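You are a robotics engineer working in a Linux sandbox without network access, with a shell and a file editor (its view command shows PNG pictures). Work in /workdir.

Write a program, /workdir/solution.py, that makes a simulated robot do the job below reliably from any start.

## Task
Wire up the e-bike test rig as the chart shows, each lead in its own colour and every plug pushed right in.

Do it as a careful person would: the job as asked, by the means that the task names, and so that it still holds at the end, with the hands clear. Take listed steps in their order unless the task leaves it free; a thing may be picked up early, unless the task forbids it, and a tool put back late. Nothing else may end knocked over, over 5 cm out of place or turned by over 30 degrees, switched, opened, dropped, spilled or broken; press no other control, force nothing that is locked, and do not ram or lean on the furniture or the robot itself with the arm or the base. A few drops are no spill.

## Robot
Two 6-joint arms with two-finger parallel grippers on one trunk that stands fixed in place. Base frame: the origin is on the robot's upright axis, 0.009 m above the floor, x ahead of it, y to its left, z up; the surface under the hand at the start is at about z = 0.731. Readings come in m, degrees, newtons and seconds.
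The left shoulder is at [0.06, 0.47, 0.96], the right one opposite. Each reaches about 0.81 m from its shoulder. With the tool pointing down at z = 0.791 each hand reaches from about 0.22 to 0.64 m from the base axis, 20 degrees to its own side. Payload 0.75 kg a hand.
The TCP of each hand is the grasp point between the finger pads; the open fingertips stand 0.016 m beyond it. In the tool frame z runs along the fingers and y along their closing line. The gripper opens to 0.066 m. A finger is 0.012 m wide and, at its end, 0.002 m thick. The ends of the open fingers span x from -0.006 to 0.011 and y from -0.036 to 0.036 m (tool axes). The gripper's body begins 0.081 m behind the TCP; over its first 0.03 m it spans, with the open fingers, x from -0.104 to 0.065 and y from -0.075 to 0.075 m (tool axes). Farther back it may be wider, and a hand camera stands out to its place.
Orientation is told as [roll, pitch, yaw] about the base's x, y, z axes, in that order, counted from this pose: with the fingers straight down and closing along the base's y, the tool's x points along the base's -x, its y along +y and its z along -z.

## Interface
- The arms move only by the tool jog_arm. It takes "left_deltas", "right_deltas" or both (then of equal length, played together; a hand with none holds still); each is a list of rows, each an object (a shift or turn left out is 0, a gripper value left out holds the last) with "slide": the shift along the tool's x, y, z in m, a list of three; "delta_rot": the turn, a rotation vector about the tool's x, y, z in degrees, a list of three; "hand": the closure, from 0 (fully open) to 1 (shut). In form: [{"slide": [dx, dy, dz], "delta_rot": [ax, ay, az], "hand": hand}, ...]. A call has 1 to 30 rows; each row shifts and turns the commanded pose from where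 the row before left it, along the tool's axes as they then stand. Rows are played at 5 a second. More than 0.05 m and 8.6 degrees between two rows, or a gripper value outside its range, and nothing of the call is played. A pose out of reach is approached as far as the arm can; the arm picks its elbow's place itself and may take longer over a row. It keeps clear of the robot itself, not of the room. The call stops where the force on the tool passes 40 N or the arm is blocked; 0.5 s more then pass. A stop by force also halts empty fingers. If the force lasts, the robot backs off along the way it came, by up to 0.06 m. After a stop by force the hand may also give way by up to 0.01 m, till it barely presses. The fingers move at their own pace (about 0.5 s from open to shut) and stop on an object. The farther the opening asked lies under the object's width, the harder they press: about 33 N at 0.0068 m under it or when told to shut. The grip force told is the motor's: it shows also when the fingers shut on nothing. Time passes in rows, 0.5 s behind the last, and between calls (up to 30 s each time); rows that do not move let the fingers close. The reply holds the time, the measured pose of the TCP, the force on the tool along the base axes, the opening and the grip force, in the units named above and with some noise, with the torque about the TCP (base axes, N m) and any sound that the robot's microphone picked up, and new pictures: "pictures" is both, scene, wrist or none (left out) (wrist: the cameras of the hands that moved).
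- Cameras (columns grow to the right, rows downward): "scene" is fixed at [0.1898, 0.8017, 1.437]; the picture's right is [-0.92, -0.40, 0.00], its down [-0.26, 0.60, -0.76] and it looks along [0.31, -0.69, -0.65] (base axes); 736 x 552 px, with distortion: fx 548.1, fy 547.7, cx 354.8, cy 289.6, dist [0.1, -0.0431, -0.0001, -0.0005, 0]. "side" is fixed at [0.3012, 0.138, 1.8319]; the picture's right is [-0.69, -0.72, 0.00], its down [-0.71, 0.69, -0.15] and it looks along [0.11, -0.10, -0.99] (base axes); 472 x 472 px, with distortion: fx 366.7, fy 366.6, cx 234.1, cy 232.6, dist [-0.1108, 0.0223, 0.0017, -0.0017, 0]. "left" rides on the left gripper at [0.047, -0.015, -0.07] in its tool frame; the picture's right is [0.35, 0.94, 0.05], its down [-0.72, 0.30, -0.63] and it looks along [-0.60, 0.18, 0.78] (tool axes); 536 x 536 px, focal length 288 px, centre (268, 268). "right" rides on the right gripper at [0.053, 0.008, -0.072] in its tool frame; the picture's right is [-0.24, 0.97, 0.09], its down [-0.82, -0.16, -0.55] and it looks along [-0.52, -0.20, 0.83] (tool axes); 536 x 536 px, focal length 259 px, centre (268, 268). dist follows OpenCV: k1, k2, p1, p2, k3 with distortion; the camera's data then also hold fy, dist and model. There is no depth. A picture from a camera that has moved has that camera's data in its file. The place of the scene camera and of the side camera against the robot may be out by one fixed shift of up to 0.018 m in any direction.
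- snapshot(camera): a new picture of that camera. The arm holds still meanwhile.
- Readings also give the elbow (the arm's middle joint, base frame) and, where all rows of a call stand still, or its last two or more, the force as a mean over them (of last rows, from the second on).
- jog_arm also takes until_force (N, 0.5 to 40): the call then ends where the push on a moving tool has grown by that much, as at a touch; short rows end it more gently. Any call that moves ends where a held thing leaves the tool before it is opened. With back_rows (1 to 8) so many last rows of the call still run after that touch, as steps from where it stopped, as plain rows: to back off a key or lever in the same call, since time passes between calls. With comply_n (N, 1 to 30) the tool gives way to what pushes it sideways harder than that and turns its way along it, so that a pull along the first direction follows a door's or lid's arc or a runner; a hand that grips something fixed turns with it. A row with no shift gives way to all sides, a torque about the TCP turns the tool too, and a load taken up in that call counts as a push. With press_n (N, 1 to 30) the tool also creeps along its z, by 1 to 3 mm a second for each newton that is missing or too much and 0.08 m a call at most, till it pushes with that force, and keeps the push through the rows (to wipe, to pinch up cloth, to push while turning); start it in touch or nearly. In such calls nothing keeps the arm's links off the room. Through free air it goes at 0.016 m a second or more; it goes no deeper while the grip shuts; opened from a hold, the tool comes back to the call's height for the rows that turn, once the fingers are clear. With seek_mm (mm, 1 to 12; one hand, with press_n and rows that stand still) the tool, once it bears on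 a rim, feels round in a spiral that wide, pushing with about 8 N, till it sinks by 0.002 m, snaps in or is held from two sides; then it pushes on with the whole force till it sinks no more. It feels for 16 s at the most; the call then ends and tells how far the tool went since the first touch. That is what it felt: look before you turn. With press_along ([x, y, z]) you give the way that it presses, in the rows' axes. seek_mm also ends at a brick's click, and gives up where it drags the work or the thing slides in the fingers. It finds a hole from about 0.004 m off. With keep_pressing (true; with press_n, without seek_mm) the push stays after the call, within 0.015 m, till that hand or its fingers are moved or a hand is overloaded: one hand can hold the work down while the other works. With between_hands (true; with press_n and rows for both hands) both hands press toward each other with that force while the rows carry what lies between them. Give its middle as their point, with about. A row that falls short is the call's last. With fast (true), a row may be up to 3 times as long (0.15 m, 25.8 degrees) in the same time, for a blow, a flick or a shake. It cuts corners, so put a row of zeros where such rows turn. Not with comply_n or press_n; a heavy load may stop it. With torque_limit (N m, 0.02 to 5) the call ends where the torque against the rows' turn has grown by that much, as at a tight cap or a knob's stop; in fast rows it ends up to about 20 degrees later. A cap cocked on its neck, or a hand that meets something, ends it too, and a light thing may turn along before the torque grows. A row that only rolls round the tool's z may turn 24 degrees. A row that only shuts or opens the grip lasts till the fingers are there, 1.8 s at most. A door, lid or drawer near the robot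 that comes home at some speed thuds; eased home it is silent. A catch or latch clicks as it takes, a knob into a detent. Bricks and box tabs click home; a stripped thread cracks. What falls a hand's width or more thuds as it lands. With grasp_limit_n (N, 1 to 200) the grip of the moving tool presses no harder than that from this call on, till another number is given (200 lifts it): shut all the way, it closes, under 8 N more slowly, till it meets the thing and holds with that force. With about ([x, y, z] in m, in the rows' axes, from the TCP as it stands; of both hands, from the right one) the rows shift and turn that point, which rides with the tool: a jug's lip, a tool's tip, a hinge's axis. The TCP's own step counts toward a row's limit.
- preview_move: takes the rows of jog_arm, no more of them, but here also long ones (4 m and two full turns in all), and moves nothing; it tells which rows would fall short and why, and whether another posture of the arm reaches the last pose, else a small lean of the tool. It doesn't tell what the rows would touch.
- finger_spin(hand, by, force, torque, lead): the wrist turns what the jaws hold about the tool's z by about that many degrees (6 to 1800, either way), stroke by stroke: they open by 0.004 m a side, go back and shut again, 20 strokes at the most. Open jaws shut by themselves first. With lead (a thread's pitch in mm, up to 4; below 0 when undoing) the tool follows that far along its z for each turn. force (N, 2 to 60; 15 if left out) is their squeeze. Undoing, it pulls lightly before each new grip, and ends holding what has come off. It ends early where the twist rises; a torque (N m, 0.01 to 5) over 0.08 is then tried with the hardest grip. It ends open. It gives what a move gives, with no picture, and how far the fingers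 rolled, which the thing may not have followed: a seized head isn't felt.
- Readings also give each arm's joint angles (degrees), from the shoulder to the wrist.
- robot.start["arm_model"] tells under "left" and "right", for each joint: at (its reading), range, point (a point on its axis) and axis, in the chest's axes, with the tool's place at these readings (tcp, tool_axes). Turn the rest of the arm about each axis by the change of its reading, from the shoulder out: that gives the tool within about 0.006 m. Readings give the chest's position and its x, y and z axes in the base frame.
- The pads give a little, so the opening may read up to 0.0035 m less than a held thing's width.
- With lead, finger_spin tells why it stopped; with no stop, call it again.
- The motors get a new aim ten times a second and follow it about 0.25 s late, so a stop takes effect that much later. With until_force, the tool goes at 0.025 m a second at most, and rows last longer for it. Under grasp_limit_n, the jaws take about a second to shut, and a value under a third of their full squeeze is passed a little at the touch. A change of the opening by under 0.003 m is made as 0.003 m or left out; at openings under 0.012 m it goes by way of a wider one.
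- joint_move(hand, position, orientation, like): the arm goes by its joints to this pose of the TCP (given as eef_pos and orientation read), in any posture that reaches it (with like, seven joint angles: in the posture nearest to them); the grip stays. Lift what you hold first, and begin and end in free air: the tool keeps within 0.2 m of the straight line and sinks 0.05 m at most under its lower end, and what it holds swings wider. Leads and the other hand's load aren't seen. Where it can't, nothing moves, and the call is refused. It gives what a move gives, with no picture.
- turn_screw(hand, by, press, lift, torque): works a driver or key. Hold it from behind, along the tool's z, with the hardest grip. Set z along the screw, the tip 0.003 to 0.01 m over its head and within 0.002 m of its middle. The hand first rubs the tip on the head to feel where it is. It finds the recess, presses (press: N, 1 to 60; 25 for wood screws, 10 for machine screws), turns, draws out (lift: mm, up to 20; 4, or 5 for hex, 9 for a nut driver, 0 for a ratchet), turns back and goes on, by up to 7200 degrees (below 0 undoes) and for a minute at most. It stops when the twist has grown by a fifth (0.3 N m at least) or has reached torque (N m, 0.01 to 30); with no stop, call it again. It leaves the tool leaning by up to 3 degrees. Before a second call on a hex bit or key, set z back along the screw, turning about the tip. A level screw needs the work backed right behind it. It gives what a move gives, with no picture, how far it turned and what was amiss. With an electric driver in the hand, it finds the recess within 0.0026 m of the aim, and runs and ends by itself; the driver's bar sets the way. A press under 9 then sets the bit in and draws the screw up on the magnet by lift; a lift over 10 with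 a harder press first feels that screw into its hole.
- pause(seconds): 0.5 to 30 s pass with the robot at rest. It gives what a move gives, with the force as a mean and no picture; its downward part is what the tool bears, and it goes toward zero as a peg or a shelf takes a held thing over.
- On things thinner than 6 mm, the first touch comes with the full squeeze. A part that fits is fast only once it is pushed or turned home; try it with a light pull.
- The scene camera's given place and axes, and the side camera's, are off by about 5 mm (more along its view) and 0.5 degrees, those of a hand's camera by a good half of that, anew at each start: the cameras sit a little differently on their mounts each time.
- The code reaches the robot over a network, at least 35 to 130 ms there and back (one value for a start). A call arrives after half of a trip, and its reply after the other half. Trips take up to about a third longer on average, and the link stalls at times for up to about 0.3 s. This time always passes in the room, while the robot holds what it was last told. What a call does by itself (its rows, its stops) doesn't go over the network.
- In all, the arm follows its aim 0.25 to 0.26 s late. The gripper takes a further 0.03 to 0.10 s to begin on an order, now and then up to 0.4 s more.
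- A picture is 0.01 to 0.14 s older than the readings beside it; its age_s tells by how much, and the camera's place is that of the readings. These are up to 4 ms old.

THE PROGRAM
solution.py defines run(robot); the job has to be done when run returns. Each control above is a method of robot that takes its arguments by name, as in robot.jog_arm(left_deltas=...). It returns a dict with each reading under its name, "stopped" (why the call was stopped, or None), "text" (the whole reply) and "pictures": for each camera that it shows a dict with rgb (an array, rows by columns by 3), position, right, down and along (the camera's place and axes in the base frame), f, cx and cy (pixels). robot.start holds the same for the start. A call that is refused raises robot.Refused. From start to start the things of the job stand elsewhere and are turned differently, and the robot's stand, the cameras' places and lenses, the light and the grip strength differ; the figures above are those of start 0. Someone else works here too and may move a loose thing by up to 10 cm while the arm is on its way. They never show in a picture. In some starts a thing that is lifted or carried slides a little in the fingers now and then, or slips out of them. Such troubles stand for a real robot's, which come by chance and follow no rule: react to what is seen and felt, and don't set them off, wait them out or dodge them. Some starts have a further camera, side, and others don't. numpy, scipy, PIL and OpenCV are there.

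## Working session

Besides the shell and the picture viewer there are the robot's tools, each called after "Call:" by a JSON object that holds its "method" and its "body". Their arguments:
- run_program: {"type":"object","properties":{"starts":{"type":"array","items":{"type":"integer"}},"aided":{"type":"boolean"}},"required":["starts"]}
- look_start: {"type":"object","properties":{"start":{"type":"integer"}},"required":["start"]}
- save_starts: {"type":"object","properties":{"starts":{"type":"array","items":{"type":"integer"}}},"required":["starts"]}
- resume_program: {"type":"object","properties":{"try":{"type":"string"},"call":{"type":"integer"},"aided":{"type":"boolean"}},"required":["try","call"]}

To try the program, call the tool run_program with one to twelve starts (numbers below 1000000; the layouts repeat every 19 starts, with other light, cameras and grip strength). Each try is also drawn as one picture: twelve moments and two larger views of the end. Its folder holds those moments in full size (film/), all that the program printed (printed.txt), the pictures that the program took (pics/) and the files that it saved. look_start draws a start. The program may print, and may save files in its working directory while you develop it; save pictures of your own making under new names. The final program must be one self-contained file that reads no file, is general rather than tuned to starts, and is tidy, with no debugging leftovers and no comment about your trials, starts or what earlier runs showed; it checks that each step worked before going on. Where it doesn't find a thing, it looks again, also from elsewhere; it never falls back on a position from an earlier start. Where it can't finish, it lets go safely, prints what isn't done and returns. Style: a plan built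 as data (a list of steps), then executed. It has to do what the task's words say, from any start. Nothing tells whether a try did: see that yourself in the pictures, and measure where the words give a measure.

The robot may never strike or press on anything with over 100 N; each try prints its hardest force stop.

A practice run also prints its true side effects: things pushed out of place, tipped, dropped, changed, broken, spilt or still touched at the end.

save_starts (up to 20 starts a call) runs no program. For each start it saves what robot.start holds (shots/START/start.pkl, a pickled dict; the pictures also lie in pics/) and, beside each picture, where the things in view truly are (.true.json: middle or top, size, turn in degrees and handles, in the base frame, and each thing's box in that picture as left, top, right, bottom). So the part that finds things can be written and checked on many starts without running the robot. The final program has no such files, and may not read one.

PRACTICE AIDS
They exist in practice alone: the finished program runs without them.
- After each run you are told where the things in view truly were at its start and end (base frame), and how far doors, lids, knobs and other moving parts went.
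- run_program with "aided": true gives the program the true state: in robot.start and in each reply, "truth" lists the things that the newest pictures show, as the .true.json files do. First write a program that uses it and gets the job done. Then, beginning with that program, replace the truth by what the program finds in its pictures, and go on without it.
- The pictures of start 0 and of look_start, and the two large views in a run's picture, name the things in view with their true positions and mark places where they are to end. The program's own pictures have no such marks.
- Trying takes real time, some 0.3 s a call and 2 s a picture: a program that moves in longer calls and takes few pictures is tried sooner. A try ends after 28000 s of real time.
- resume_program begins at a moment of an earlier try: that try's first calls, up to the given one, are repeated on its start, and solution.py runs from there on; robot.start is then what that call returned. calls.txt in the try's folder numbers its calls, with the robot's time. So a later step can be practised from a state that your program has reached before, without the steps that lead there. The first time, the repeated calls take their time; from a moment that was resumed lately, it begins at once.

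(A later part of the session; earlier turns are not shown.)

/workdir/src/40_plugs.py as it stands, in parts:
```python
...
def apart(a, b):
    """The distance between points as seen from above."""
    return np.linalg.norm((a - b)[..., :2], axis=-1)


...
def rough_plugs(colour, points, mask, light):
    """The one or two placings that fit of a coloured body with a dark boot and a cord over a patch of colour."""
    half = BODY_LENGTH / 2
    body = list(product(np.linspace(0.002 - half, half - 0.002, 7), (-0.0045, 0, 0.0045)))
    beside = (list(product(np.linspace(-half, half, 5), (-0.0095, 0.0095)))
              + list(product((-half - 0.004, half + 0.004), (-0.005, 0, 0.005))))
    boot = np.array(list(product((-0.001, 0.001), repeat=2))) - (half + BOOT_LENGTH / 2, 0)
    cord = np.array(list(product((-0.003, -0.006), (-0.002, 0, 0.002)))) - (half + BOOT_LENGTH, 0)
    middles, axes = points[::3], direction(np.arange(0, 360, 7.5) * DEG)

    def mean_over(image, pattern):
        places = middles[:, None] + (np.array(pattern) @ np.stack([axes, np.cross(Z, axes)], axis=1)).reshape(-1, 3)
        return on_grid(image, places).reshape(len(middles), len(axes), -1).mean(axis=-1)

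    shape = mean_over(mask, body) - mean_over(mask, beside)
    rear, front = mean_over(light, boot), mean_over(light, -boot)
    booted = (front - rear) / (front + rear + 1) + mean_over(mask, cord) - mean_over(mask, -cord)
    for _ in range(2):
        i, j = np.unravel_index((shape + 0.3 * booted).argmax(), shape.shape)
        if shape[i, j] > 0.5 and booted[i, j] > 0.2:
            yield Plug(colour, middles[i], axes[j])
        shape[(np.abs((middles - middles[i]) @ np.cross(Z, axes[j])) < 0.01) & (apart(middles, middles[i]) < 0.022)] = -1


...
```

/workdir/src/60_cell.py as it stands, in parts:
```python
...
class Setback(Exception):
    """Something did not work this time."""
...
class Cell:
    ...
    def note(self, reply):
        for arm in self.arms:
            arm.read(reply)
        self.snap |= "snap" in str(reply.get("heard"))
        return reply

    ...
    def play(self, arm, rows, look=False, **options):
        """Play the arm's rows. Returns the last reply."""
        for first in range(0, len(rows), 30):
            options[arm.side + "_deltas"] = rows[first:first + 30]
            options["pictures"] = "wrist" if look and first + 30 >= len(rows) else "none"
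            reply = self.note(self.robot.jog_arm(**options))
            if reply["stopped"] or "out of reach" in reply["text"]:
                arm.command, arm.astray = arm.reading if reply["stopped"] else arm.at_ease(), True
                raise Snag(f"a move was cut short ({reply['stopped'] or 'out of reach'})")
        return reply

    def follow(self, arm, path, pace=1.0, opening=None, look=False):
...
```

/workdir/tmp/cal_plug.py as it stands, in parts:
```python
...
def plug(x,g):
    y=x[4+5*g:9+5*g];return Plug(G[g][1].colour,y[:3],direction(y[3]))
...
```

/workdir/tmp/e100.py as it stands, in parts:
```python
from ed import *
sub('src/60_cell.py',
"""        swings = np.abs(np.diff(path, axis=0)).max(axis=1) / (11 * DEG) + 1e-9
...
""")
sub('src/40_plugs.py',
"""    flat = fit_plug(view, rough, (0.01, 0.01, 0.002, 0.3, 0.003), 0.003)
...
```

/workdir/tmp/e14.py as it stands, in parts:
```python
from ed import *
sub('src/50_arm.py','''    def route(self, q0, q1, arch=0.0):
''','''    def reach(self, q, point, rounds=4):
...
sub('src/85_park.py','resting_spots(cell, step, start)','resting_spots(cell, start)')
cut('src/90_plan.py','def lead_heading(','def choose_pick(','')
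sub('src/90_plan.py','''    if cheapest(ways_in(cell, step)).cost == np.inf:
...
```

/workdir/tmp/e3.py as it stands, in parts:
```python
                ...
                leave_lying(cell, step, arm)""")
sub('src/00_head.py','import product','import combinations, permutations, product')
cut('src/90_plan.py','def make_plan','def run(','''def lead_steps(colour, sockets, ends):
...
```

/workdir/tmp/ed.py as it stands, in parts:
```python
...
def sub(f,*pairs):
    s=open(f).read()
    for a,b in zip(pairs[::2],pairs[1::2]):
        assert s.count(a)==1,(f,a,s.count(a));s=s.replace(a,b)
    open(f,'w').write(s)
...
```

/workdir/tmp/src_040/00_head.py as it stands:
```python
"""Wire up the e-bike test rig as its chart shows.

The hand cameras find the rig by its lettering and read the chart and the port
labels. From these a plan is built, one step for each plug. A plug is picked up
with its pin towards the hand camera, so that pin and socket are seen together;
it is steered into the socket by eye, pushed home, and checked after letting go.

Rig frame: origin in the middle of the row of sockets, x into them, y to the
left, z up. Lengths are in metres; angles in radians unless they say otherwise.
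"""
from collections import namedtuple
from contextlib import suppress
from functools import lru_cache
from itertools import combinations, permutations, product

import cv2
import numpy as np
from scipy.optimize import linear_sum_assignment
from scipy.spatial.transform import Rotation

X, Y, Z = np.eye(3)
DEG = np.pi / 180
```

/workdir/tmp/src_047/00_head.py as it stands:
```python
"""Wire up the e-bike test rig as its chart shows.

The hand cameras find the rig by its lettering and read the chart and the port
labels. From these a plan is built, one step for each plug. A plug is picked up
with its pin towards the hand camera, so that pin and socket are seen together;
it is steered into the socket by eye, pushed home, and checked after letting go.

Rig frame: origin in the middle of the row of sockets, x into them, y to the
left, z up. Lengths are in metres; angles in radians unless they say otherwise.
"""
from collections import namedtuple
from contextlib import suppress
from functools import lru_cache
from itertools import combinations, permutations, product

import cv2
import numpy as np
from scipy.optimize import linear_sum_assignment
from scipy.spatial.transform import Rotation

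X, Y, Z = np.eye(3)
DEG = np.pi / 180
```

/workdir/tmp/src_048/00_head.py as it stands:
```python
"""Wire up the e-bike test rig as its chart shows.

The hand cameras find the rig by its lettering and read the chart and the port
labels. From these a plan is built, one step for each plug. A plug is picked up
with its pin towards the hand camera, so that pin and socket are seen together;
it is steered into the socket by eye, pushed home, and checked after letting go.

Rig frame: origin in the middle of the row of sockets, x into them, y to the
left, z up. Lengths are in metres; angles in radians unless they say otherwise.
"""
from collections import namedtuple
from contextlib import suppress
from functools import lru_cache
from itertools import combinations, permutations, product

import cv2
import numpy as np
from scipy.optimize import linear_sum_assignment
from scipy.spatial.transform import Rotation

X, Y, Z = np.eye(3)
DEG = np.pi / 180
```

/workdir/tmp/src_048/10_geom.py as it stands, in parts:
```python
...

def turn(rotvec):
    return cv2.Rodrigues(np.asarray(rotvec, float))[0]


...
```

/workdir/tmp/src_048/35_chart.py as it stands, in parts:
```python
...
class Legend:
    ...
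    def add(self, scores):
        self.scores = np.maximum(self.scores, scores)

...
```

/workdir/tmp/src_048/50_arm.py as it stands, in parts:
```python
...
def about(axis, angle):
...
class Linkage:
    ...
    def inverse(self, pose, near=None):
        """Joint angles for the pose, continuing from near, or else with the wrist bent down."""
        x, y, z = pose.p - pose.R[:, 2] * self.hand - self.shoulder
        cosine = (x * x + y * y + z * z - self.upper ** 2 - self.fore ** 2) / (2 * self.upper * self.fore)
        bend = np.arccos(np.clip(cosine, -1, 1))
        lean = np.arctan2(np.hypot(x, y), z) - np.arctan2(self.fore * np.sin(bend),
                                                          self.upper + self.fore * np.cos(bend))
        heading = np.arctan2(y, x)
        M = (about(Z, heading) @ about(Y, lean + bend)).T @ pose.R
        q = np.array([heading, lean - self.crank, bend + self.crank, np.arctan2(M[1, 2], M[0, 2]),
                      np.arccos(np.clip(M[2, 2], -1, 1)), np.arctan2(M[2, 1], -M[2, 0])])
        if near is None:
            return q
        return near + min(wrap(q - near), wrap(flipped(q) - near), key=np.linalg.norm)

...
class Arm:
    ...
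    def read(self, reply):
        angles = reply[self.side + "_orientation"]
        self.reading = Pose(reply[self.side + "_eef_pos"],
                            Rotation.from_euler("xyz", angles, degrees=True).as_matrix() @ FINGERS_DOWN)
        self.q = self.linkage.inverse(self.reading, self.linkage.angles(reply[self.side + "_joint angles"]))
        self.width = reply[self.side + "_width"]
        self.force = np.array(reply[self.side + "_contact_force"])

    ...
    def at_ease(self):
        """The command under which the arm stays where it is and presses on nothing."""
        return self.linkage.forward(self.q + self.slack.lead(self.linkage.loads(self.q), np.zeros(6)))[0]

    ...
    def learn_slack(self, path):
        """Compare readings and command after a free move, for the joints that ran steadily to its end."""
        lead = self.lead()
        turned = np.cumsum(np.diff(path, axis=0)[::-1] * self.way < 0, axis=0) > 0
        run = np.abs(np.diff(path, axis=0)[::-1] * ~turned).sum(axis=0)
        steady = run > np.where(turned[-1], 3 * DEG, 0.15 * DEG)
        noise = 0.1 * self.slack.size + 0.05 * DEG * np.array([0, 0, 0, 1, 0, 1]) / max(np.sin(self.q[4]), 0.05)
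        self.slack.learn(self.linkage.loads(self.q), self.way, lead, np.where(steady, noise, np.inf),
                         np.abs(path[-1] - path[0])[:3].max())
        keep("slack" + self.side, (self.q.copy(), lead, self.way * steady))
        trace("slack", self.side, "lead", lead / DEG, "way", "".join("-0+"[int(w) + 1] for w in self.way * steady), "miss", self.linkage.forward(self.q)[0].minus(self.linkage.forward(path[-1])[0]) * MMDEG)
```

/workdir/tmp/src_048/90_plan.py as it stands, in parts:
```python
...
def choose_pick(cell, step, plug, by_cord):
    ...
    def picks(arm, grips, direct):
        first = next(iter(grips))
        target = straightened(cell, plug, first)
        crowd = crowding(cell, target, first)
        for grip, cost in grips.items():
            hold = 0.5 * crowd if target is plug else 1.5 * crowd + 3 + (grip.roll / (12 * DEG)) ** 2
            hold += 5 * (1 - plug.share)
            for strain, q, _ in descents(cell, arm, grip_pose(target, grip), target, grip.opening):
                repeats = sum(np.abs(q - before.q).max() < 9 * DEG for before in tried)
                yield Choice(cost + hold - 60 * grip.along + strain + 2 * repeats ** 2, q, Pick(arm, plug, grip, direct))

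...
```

```bash
cd /workdir && cat src/20_print.py src/30_rig.py src/35_chart.py | cut -c1-170
```

```text
# ----------------------------------------------------------- printed lettering

# A bold sans-serif face: advance and strokes (x, y pairs), capitals 100 high.
GLYPHS = {
    " ": (40, []),
    "A": (105, [(15, 6, 49, 93, 56, 93, 90, 6), (28, 33, 77, 33)]),
    "B": (105, [(20, 52, 62, 52, 76, 57, 82, 72, 76, 87, 60, 92, 20, 92, 20, 8, 64, 8, 82, 14,
                 88, 29, 82, 45, 62, 52)]),
    "C": (105, [(88, 74, 77, 88, 56, 93, 35, 88, 21, 72, 16, 50, 21, 28, 35, 12, 56, 7, 77, 12,
                 90, 28)]),
    "D": (105, [(20, 8, 20, 92, 50, 92, 71, 86, 84, 71, 88, 51, 84, 30, 71, 14, 52, 8, 20, 8)]),
    "E": (97, [(81, 92, 20, 92, 20, 8, 84, 8), (20, 51, 77, 51)]),
    "H": (105, [(20, 6, 20, 94), (85, 6, 85, 94), (20, 52, 85, 52)]),
    "I": (40, [(20, 6, 20, 94)]),
    "K": (105, [(20, 6, 20, 94), (28, 41, 81, 94), (50, 52, 86, 6)]),
    "L": (89, [(20, 94, 20, 8, 77, 8)]),
    "M": (121, [(19, 6, 19, 93, 30, 93, 60, 7, 91, 93, 102, 93, 102, 6)]),
    "N": (105, [(19, 6, 19, 93, 27, 93, 78, 7, 86, 7, 86, 94)]),
    "O": (113, [(56, 93, 35, 88, 21, 72, 16, 50, 21, 28, 35, 12, 56, 7, 78, 12, 92, 28, 97, 50,
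                 92, 72, 78, 88, 56, 93)]),
    "P": (97, [(20, 6, 20, 92, 56, 92, 75, 85, 81, 68, 75, 50, 56, 43, 20, 43)]),
    "R": (105, [(20, 6, 20, 92, 60, 92, 79, 86, 85, 70, 79, 53, 60, 46, 20, 46), (63, 44, 87, 6)]),
    "S": (97, [(78, 77, 68, 90, 48, 94, 27, 89, 18, 73, 27, 58, 70, 44, 81, 28, 71, 11, 48, 6,
                25, 11, 15, 24)]),
    "T": (89, [(9, 92, 80, 92), (44, 92, 44, 6)]),
    "V": (97, [(14, 94, 48, 7, 83, 94)]),
    "Y": (97, [(17, 94, 48, 44, 80, 94), (48, 44, 48, 6)]),
    "1": (81, [(16, 79, 40, 93, 44, 93, 44, 8), (16, 7, 70, 7)]),
    "2": (81, [(16, 76, 23, 89, 41, 94, 58, 89, 64, 72, 56, 55, 25, 29, 14, 8, 69, 8)]),
    "3": (81, [(16, 77, 24, 90, 41, 94, 57, 89, 63, 74, 56, 58, 36, 52, 58, 46, 66, 29, 59, 12,
                41, 6, 22, 11, 14, 24)]),
    "4": (81, [(57, 6, 57, 93, 49, 93, 10, 33, 10, 28, 72, 28)]),
    "5": (81, [(65, 93, 21, 93, 17, 52, 43, 58, 60, 51, 67, 33, 60, 13, 41, 6, 23, 11, 15, 23)]),
    "6": (81, [(63, 82, 56, 91, 43, 94, 26, 87, 17, 69, 15, 48, 18, 26, 27, 11, 42, 6, 59, 13,
                66, 32, 60, 50, 44, 57, 29, 52, 18, 38)]),
}
KERNING = {"AY": -13, "TA": -11, "L ": -3}


@lru_cache(None)
def lettering(text):
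    """The text's ink, with a margin, and the pen's column before each letter and at the end."""
    pen = np.cumsum([10] + [GLYPHS[letter][0] + KERNING.get(text[i:i + 2], 0)
                            for i, letter in enumerate(text)])
    ink = np.zeros((136, pen[-1] + 10), np.uint8)
    for letter, x in zip(text, pen):
        for stroke in GLYPHS[letter][1]:
            points = np.reshape(stroke, (-1, 2)) * (1, -1) + (x, 118)
            cv2.polylines(ink, [points.astype(np.int32)], False, 255, 18)
    ink[:17] = ink[120:] = 0
    return ink.astype(np.float32), pen


# A flat pattern in space: its middle, its full extent across and downward, and its looks.
Mark = namedtuple("Mark", "middle across down image")
Match = namedtuple("Match", "point pixel score")


def text_marks(text, middle, up, width, height, letters, light=False):
    """A line of text of this advance width and capital height, in overlapping runs of letters."""
    ink, pen = lettering(text)
    column = -Y * width / (pen[-1] - pen[0])
    marks = []
    for i in range(max(1, len(text) - letters + 1)):
        first, last = pen[i] - 10, pen[min(i + letters, len(text))] + 10
        if " " not in (text[i], text[i:i + letters][-1]):
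            marks.append(Mark(middle + column * (first + last - ink.shape[1]) / 2,
                              column * (last - first), -up * height * ink.shape[0] / 100,
                              ink[:, first:last] * (1 if light else -1)))
    return marks


def disc_mark(middle, diameter):
    radius = np.hypot(*np.mgrid[-19.5:20, -19.5:20])
    return Mark(middle, -2 * diameter * Y, -2 * diameter * Z, np.float32(radius > 10) * 255)


def find_mark(view, mark, reach):
    """The best match of a mark within so many pixels of where the view's pose puts it."""
    spans = np.array([mark.across, mark.down])
    ends = view.project(mark.middle + np.array([spans, -spans]) / 2)
    sides = ends[0] - ends[1]
    length = np.linalg.norm(sides, axis=1)
    if not view.inside(ends).all() or np.linalg.det(sides) < 5 * length.max():
        return None
    count = np.clip(length * 1.3, 8, np.array(mark.image.shape[::-1]) / 2.5).astype(int)
    density = count / length
    pad = np.ceil(density * reach).astype(int) + 1
    steps = spans / count[:, None]
    i, j = (np.arange(n + 2 * p) - p - (n - 1) / 2 for n, p in zip(count, pad))
    grid = mark.middle + i[None, :, None] * steps[0] + j[:, None, None] * steps[1]
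    pattern = cv2.resize(mark.image, tuple(count.tolist()), interpolation=cv2.INTER_AREA)
    pattern = cv2.GaussianBlur(pattern, (0, 0), 0.6 * density[0], sigmaY=0.6 * density[1])
    scores = cv2.matchTemplate(sample(view.grey, view.project(grid)), pattern, cv2.TM_CCOEFF_NORMED)
    _, best, _, (c, r) = cv2.minMaxLoc(scores[1:-1, 1:-1])
    offset = np.array([c + 1 + vertex(*scores[r + 1, c:c + 3]),
                       r + 1 + vertex(*scores[r:r + 3, c + 1])]) - pad
    return Match(mark.middle, view.project(mark.middle + offset @ steps), best)


def pixel_jacobian(view, points):
    """How the points' pixels change with a twist of the camera."""
    q = view.local(points)
    by_local = np.zeros((len(q), 2, 3))
    by_local[:, 0, 0] = by_local[:, 1, 1] = view.f / q[:, 2]
    by_local[:, :, 2] = -view.f * q[:, :2] / q[:, 2:] ** 2
    by_point = by_local @ view.pose.R.T
    return np.concatenate([-by_point, np.cross(by_point, (points - view.pose.p)[:, None])], 2)


def register(view, marks, prior, spread, reaches):
    """Correct the view's pose by the marks in sight and a prior pose with this covariance.

    Returns how many marks agree and the information that they give on the pose.
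    """
    agree, information = 0, None
    stiffness = np.linalg.inv(spread)
    for reach in reaches:
        found = [m for m in (find_mark(view, mark, reach) for mark in marks) if m and m.score > 0.7]
        if len(found) < 3:
            view.pose = prior
            return 0, None
        points, pixels, scores = (np.array(column) for column in zip(*found))
        miss = pixels - view.project(points)
        near = np.linalg.norm(miss[:, None] - miss, axis=2) < max(0.4 * reach, 4)
        weight = near[(near @ (scores - 0.6)).argmax()] * 1.0
        for tolerance in np.geomspace(max(reach / 4, 0.7), 0.7, 6):
            J = pixel_jacobian(view, points).reshape(-1, 6)
            weights = np.repeat(weight, 2) / 0.4 ** 2
            information = J.T * weights @ J
            pull = J.T * weights @ miss.ravel() - stiffness @ view.pose.minus(prior)
            view.pose = view.pose.plus(np.linalg.solve(information + stiffness, pull))
            miss = pixels - view.project(points)
            weight = 1 / (1 + (miss ** 2).sum(1) / (2 * tolerance) ** 2) ** 2
        agree = int((np.linalg.norm(miss, axis=1) < 1.5).sum())
    return agree, information


# ------------------------------------------------------------------- the rig

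TABLE_Z = -0.035
CONTROLLER_Y = (2.5 - np.arange(6)) * 0.03992
BLOCK_Y = (0.3548, 0.2698, 0.1848, -0.1848, -0.2698, -0.3548)
CONTROLLER_TOP, BLOCK_TOP = 0.0344, 0.0284
SOCKET_DIAMETER = 0.0064
RIG_STEPS = ((0, 0.035), (0.06, 0.17), (0.19, 0.33))  # front and top of ports, handlebar and chart
PRINT_SHIFT = 0.00025 * Y
PORT_NAMES = ("BRAKE", "DISPLAY", "HEADLAMP", "HORN", "TAIL LAMP", "THROTTLE")


def aspect(text):
    """A text's advance width over its capital height."""
    pen = lettering(text)[1]
    return (pen[-1] - pen[0]) / 100


def controller_marks():
    marks = text_marks("CONTROLLER  36 V", PRINT_SHIFT + (0.0519, 0, CONTROLLER_TOP), X,
                       0.1703, 0.013, 2)
    for number, y in enumerate(CONTROLLER_Y, 1):
        top, front = PRINT_SHIFT + (0.0168, y, CONTROLLER_TOP), PRINT_SHIFT + (0, y, 0.0218)
        marks += text_marks(str(number), top, X, 0.0202, 0.025, 1)
        marks += text_marks(str(number), front, Z, 0.015, 0.0185, 1)
    return marks


def socket_marks():
    return [disc_mark(y * Y, SOCKET_DIAMETER) for y in (*CONTROLLER_Y, *BLOCK_Y)]


def label_marks(name, y, letters):
    """A port's name as it would stand on the top and on the front of the block at y."""
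    top, front = PRINT_SHIFT + (0.0181, y, BLOCK_TOP), PRINT_SHIFT + (0, y, 0.0189)
    wide = 0.0682
    narrow = min(wide, 0.012 * aspect(name))
    return (text_marks(name, top, X, wide, wide / aspect(name), letters)
            + text_marks(name, front, Z, narrow, narrow / aspect(name), letters))


def controller_front():
    """The controller's numbered sockets as one mark."""
    scale, width, height = 4000, 0.236, 0.042
    middle = 0.0135 * Z
    image = np.zeros((int(height * scale), int(width * scale)), np.float32)
    for mark in controller_marks() + socket_marks()[:6]:
        if mark.middle[0] == 0:
            corner = (middle - mark.middle + (mark.across + mark.down) / 2)[1:]
            left, top = np.round((corner + (width / 2, height / 2)) * scale).astype(int)
            size = np.round(-(mark.across + mark.down)[1:] * scale).astype(int)
            piece = cv2.resize(mark.image - mark.image.max(), tuple(size.tolist()))
            image[top:top + size[1], left:left + size[0]] += piece
    return Mark(middle, -width * Y, -height * Z, cv2.GaussianBlur(image, (0, 0), 4))


def spot_rig(view, heading):
    """The pose of a rig with about this heading, and how many marks agree; all in the base frame."""
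    front, camera, guesses = controller_front(), view.pose, []
    plain = view.grey
    paper = cv2.morphologyEx(plain, cv2.MORPH_CLOSE, np.ones((9, 9), np.uint8))
    view.grey = cv2.GaussianBlur((plain + 10) / (paper + 10), (0, 0), 0.8)
    for distance, yaw, roll in product(np.geomspace(0.2, 0.5, 14), (-8, 0, 8), (-3, 0, 3)):
        ahead = camera.p + distance * direction(heading) - 0.2 * Z
        axes = turn((heading + yaw * DEG) * Z) @ turn(roll * DEG * X)
        match = find_mark(view, Mark(ahead, axes @ front.across, axes @ front.down, front.image), (230, 60))
        if match:
            ray = view.rays(match.pixel)
            spot = camera.p + ray * ((ahead - camera.p) @ axes[:, 0]) / (ray @ axes[:, 0])
            guesses.append((match.score, Pose(spot - front.middle, axes)))
    view.grey, best = plain, (None, 0)
    for _, rig in sorted(guesses, key=lambda guess: -guess[0])[:8]:
        view.pose = rig.inv() @ camera
        agree, _ = register(view, controller_marks() + socket_marks(), view.pose,
                            np.diag([0.04, 0.04, 0.04, 0.07, 0.07, 0.15]) ** 2, (8, 8, 4, 2))
        if agree > best[1]:
            best = camera @ view.pose.inv(), agree
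    view.pose = camera
    return best


# ------------------------------------------------------ the chart and labels

CHART_UP = np.array([0.485, 0, 0.874])
CHART_MIDDLE = np.array([0.2576, 0, 0.174])
CHART_ROWS = CHART_MIDDLE + np.outer(2.5 - np.arange(6), 0.0382 * CHART_UP)


class Legend:
    """Gathers evidence on which of some names stands at which of as many places."""

    def __init__(self, names):
        self.names, self.scores = tuple(names), np.zeros((len(names), len(names)))

    def add(self, scores):
        self.scores = np.maximum(self.scores, scores)

    def reading(self):
        """The names by their places; None if two of them are unclear or might as well be swapped."""
        _, picks = linear_sum_assignment(self.scores, maximize=True)
        chosen = self.scores[:, picks]
        losses = np.diag(chosen)[:, None] - chosen + np.eye(len(picks))
        clear = np.sum(np.diag(chosen) < 0.65) <= 1 and np.min(losses + losses.T) > 0.1
        return [self.names[k] for k in picks] if clear else None


def likeness(view, marks, reach):
    """How well the best of the marks matches, within reach metres of its place."""
    matches = [find_mark(view, mark, reach * view.f / np.linalg.norm(mark.middle - view.pose.p))
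               for mark in marks]
    return max((match.score for match in matches if match), default=0)


def label_scores(view):
    return [[likeness(view, label_marks(name, y, len(name)), 0.004) for name in PORT_NAMES] for y in BLOCK_Y]


def chart_marks(text, middle, height):
    width = min(0.119, height * aspect(text))
    return text_marks(text, middle, CHART_UP, width, width / aspect(text), len(text), light=True)


def chart_scores(view):
    """For the chart's rows, if their numbers are found: how like each colour and each port name they are."""
    def bar(row):
        across, up = np.meshgrid(np.linspace(-0.04, 0.11, 30), np.linspace(-0.021, 0.01, 30))
        pixels = view.project(row + across[..., None] * Y + up[..., None] * CHART_UP)
        patch = sample(view.rgb, pixels)
        patch *= 200 / (np.percentile(patch, 80, axis=(0, 1)) + 1)
        coloured = view.inside(pixels) & np.isfinite(hues_of(patch))
        cover = np.mean(coloured.sum(axis=0) >= 4)
        hue = hues_of([[np.median(patch[coloured], axis=0)]], 0).item() if cover else np.nan
        return cover * np.nan_to_num(np.exp(-(hue_gaps(hue, HUES) / 35) ** 2))

    numbers = [mark for k, row in enumerate(CHART_ROWS, 1) for mark in chart_marks(str(k), row + 0.159 * Y, 0.024)]
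    agree, _ = register(view, numbers, view.pose, np.diag([0.015] * 3 + [0.03] * 3) ** 2, (40, 6))
    if agree >= 3:
        yield [bar(row) for row in CHART_ROWS]
        yield [[likeness(view, chart_marks(name, row - 0.13 * Y, 0.02), 0.016) for name in PORT_NAMES]
               for row in CHART_ROWS]
```

```bash
cd /workdir/tmp && cat > e101.py <<'E'
from ed import *
sub('src/60_cell.py',
"""            reply = self.note(self.robot.jog_arm(**options))
            if reply""",
"""            try:
                reply = self.note(self.robot.jog_arm(**options))
            except self.robot.Refused as refusal:
                arm.command, arm.astray = arm.at_ease(), True
                raise Setback(f"a move was refused ({refusal})") from refusal
            if reply""")
sub('src/00_head.py',
"""labels. From these a plan is built, one step for each plug. A plug is picked up
with its pin towards the hand camera, so that pin and socket are seen together;
it is steered into the socket by eye, pushed home, and checked after letting go.
""",
"""labels. From these a plan is built, one step for each plug. A plug is picked up
so that the hand camera sees its pin and the socket together. A lead is first
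drawn up clear of the others; a plug that lies badly, or has to change hands, is
laid down again on its way. Each plug is steered into its socket by eye, pushed
home and checked after letting go, and at the end all are looked over once more.
""")
E
python3 e101.py
cat > final.py <<'E'
import glob,re,ast,collections
src=''.join(open(f).read() for f in sorted(glob.glob('/workdir/src/[0-9]*.py')))
src=''.join(l for l in src.splitlines(True) if not re.match(r'\s*(trace|keep)\(',l))
open('/workdir/tmp/clean.py','w').write(src)
t=ast.parse(src)
assert not re.search(r'MMDEG|trace\(|keep\(',src)
for n,l in enumerate(src.split('\n'),1):
    if len(l)>120 or l!=l.rstrip(): print('long',n,len(l),l.strip()[:90])
loads=collections.Counter(n.id for n in ast.walk(t) if isinstance(n,ast.Name) and isinstance(n.ctx,ast.Load))
attrs=collections.Counter(n.attr for n in ast.walk(t) if isinstance(n,ast.Attribute) and isinstance(n.ctx,ast.Load))
top=set()
for n in t.body:
    names=[n.name] if isinstance(n,(ast.FunctionDef,ast.ClassDef)) else [a.asname or a.name for a in n.names] if isinstance(n,(ast.Import,ast.ImportFrom)) else [m.id for tg in getattr(n,'targets',[]) for m in ast.walk(tg) if isinstance(m,ast.Name)]
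    for k in names:
        if k in top: print('twice',k)
        top.add(k)
        if not loads[k]: print('unused top',k)
    if isinstance(n,ast.ClassDef):
        for m in n.body:
            if isinstance(m,ast.FunctionDef) and not attrs[m.name] and m.name[:2]!='__': print('unused method',m.name)
for n in ast.walk(t):
    if isinstance(n,ast.Attribute) and isinstance(n.ctx,ast.Store) and not attrs[n.attr]: print('unused attr',n.attr)
    if isinstance(n,ast.FunctionDef):
        ld={m.id for m in ast.walk(n) if isinstance(m,ast.Name) and isinstance(m.ctx,ast.Load)}
        stv={m.id for m in ast.walk(n) if isinstance(m,ast.Name) and isinstance(m.ctx,ast.Store)}|{a.arg for m in ast.walk(n) if isinstance(m,ast.arguments) for a in m.args+[x for x in (m.vararg,m.kwarg) if x]}
        for k in stv-ld-{'_','self'}: print('unused local',n.name,k)
        for k in stv&top: print('shadows',n.name,k)
print(len(src.split('\n')),'lines')
E
python3 final.py
```

```text
long 682 121 shape[(np.abs((middles - middles[i]) @ np.cross(Z, axes[j])) < 0.01) & (apart(middles, mid
long 1952 121 yield Choice(cost + hold - 60 * grip.along + strain + 2 * repeats ** 2, q, Pick(arm, plug,
shadows turn rotvec
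shadows inverse lean
shadows learn_slack run
2147 lines
```

```bash
cd /workdir/tmp && cat > e102.py <<'E'
from ed import *
sub('src/40_plugs.py',
"""        shape[(np.abs((middles - middles[i]) @ np.cross(Z, axes[j])) < 0.01) & (apart(middles, middles[i]) < 0.022)] = -1
""",
"""        aside = np.abs((middles - middles[i]) @ np.cross(Z, axes[j]))
        shape[(aside < 0.01) & (apart(middles, middles[i]) < 0.022)] = -1
""")
sub('src/90_plan.py',
"""            hold += 5 * (1 - plug.share)
""","""            hold += 5 * (1 - plug.share) - 60 * grip.along
""","cost + hold - 60 * grip.along + strain","cost + hold + strain")
sub('src/10_geom.py',"""def turn(rotvec):
    return cv2.Rodrigues(np.asarray(rotvec, float))[0]""","""def turn(vector):
    return cv2.Rodrigues(np.asarray(vector, float))[0]""")
sub('src/50_arm.py',
"""        lean = np.arctan2(np.hypot(x, y), z) - np.arctan2(self.fore * np.sin(bend),
                                                          self.upper""",
"""        slant = np.arctan2(np.hypot(x, y), z) - np.arctan2(self.fore * np.sin(bend),
                                                           self.upper""",
"about(Y, lean + bend)","about(Y, slant + bend)","[heading, lean - self.crank","[heading, slant - self.crank",
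"        run = np.abs(np.diff","        travel = np.abs(np.diff","steady = run >","steady = travel >")
E
python3 e102.py && python3 final.py && cd .. && ./mk.sh tmp/full.py && cp -r src tmp/src_049; df -h /workdir | tail -1
```

```text
unused top run
2148 lines
/dev/vda        252G   17G   65G  21% /
```

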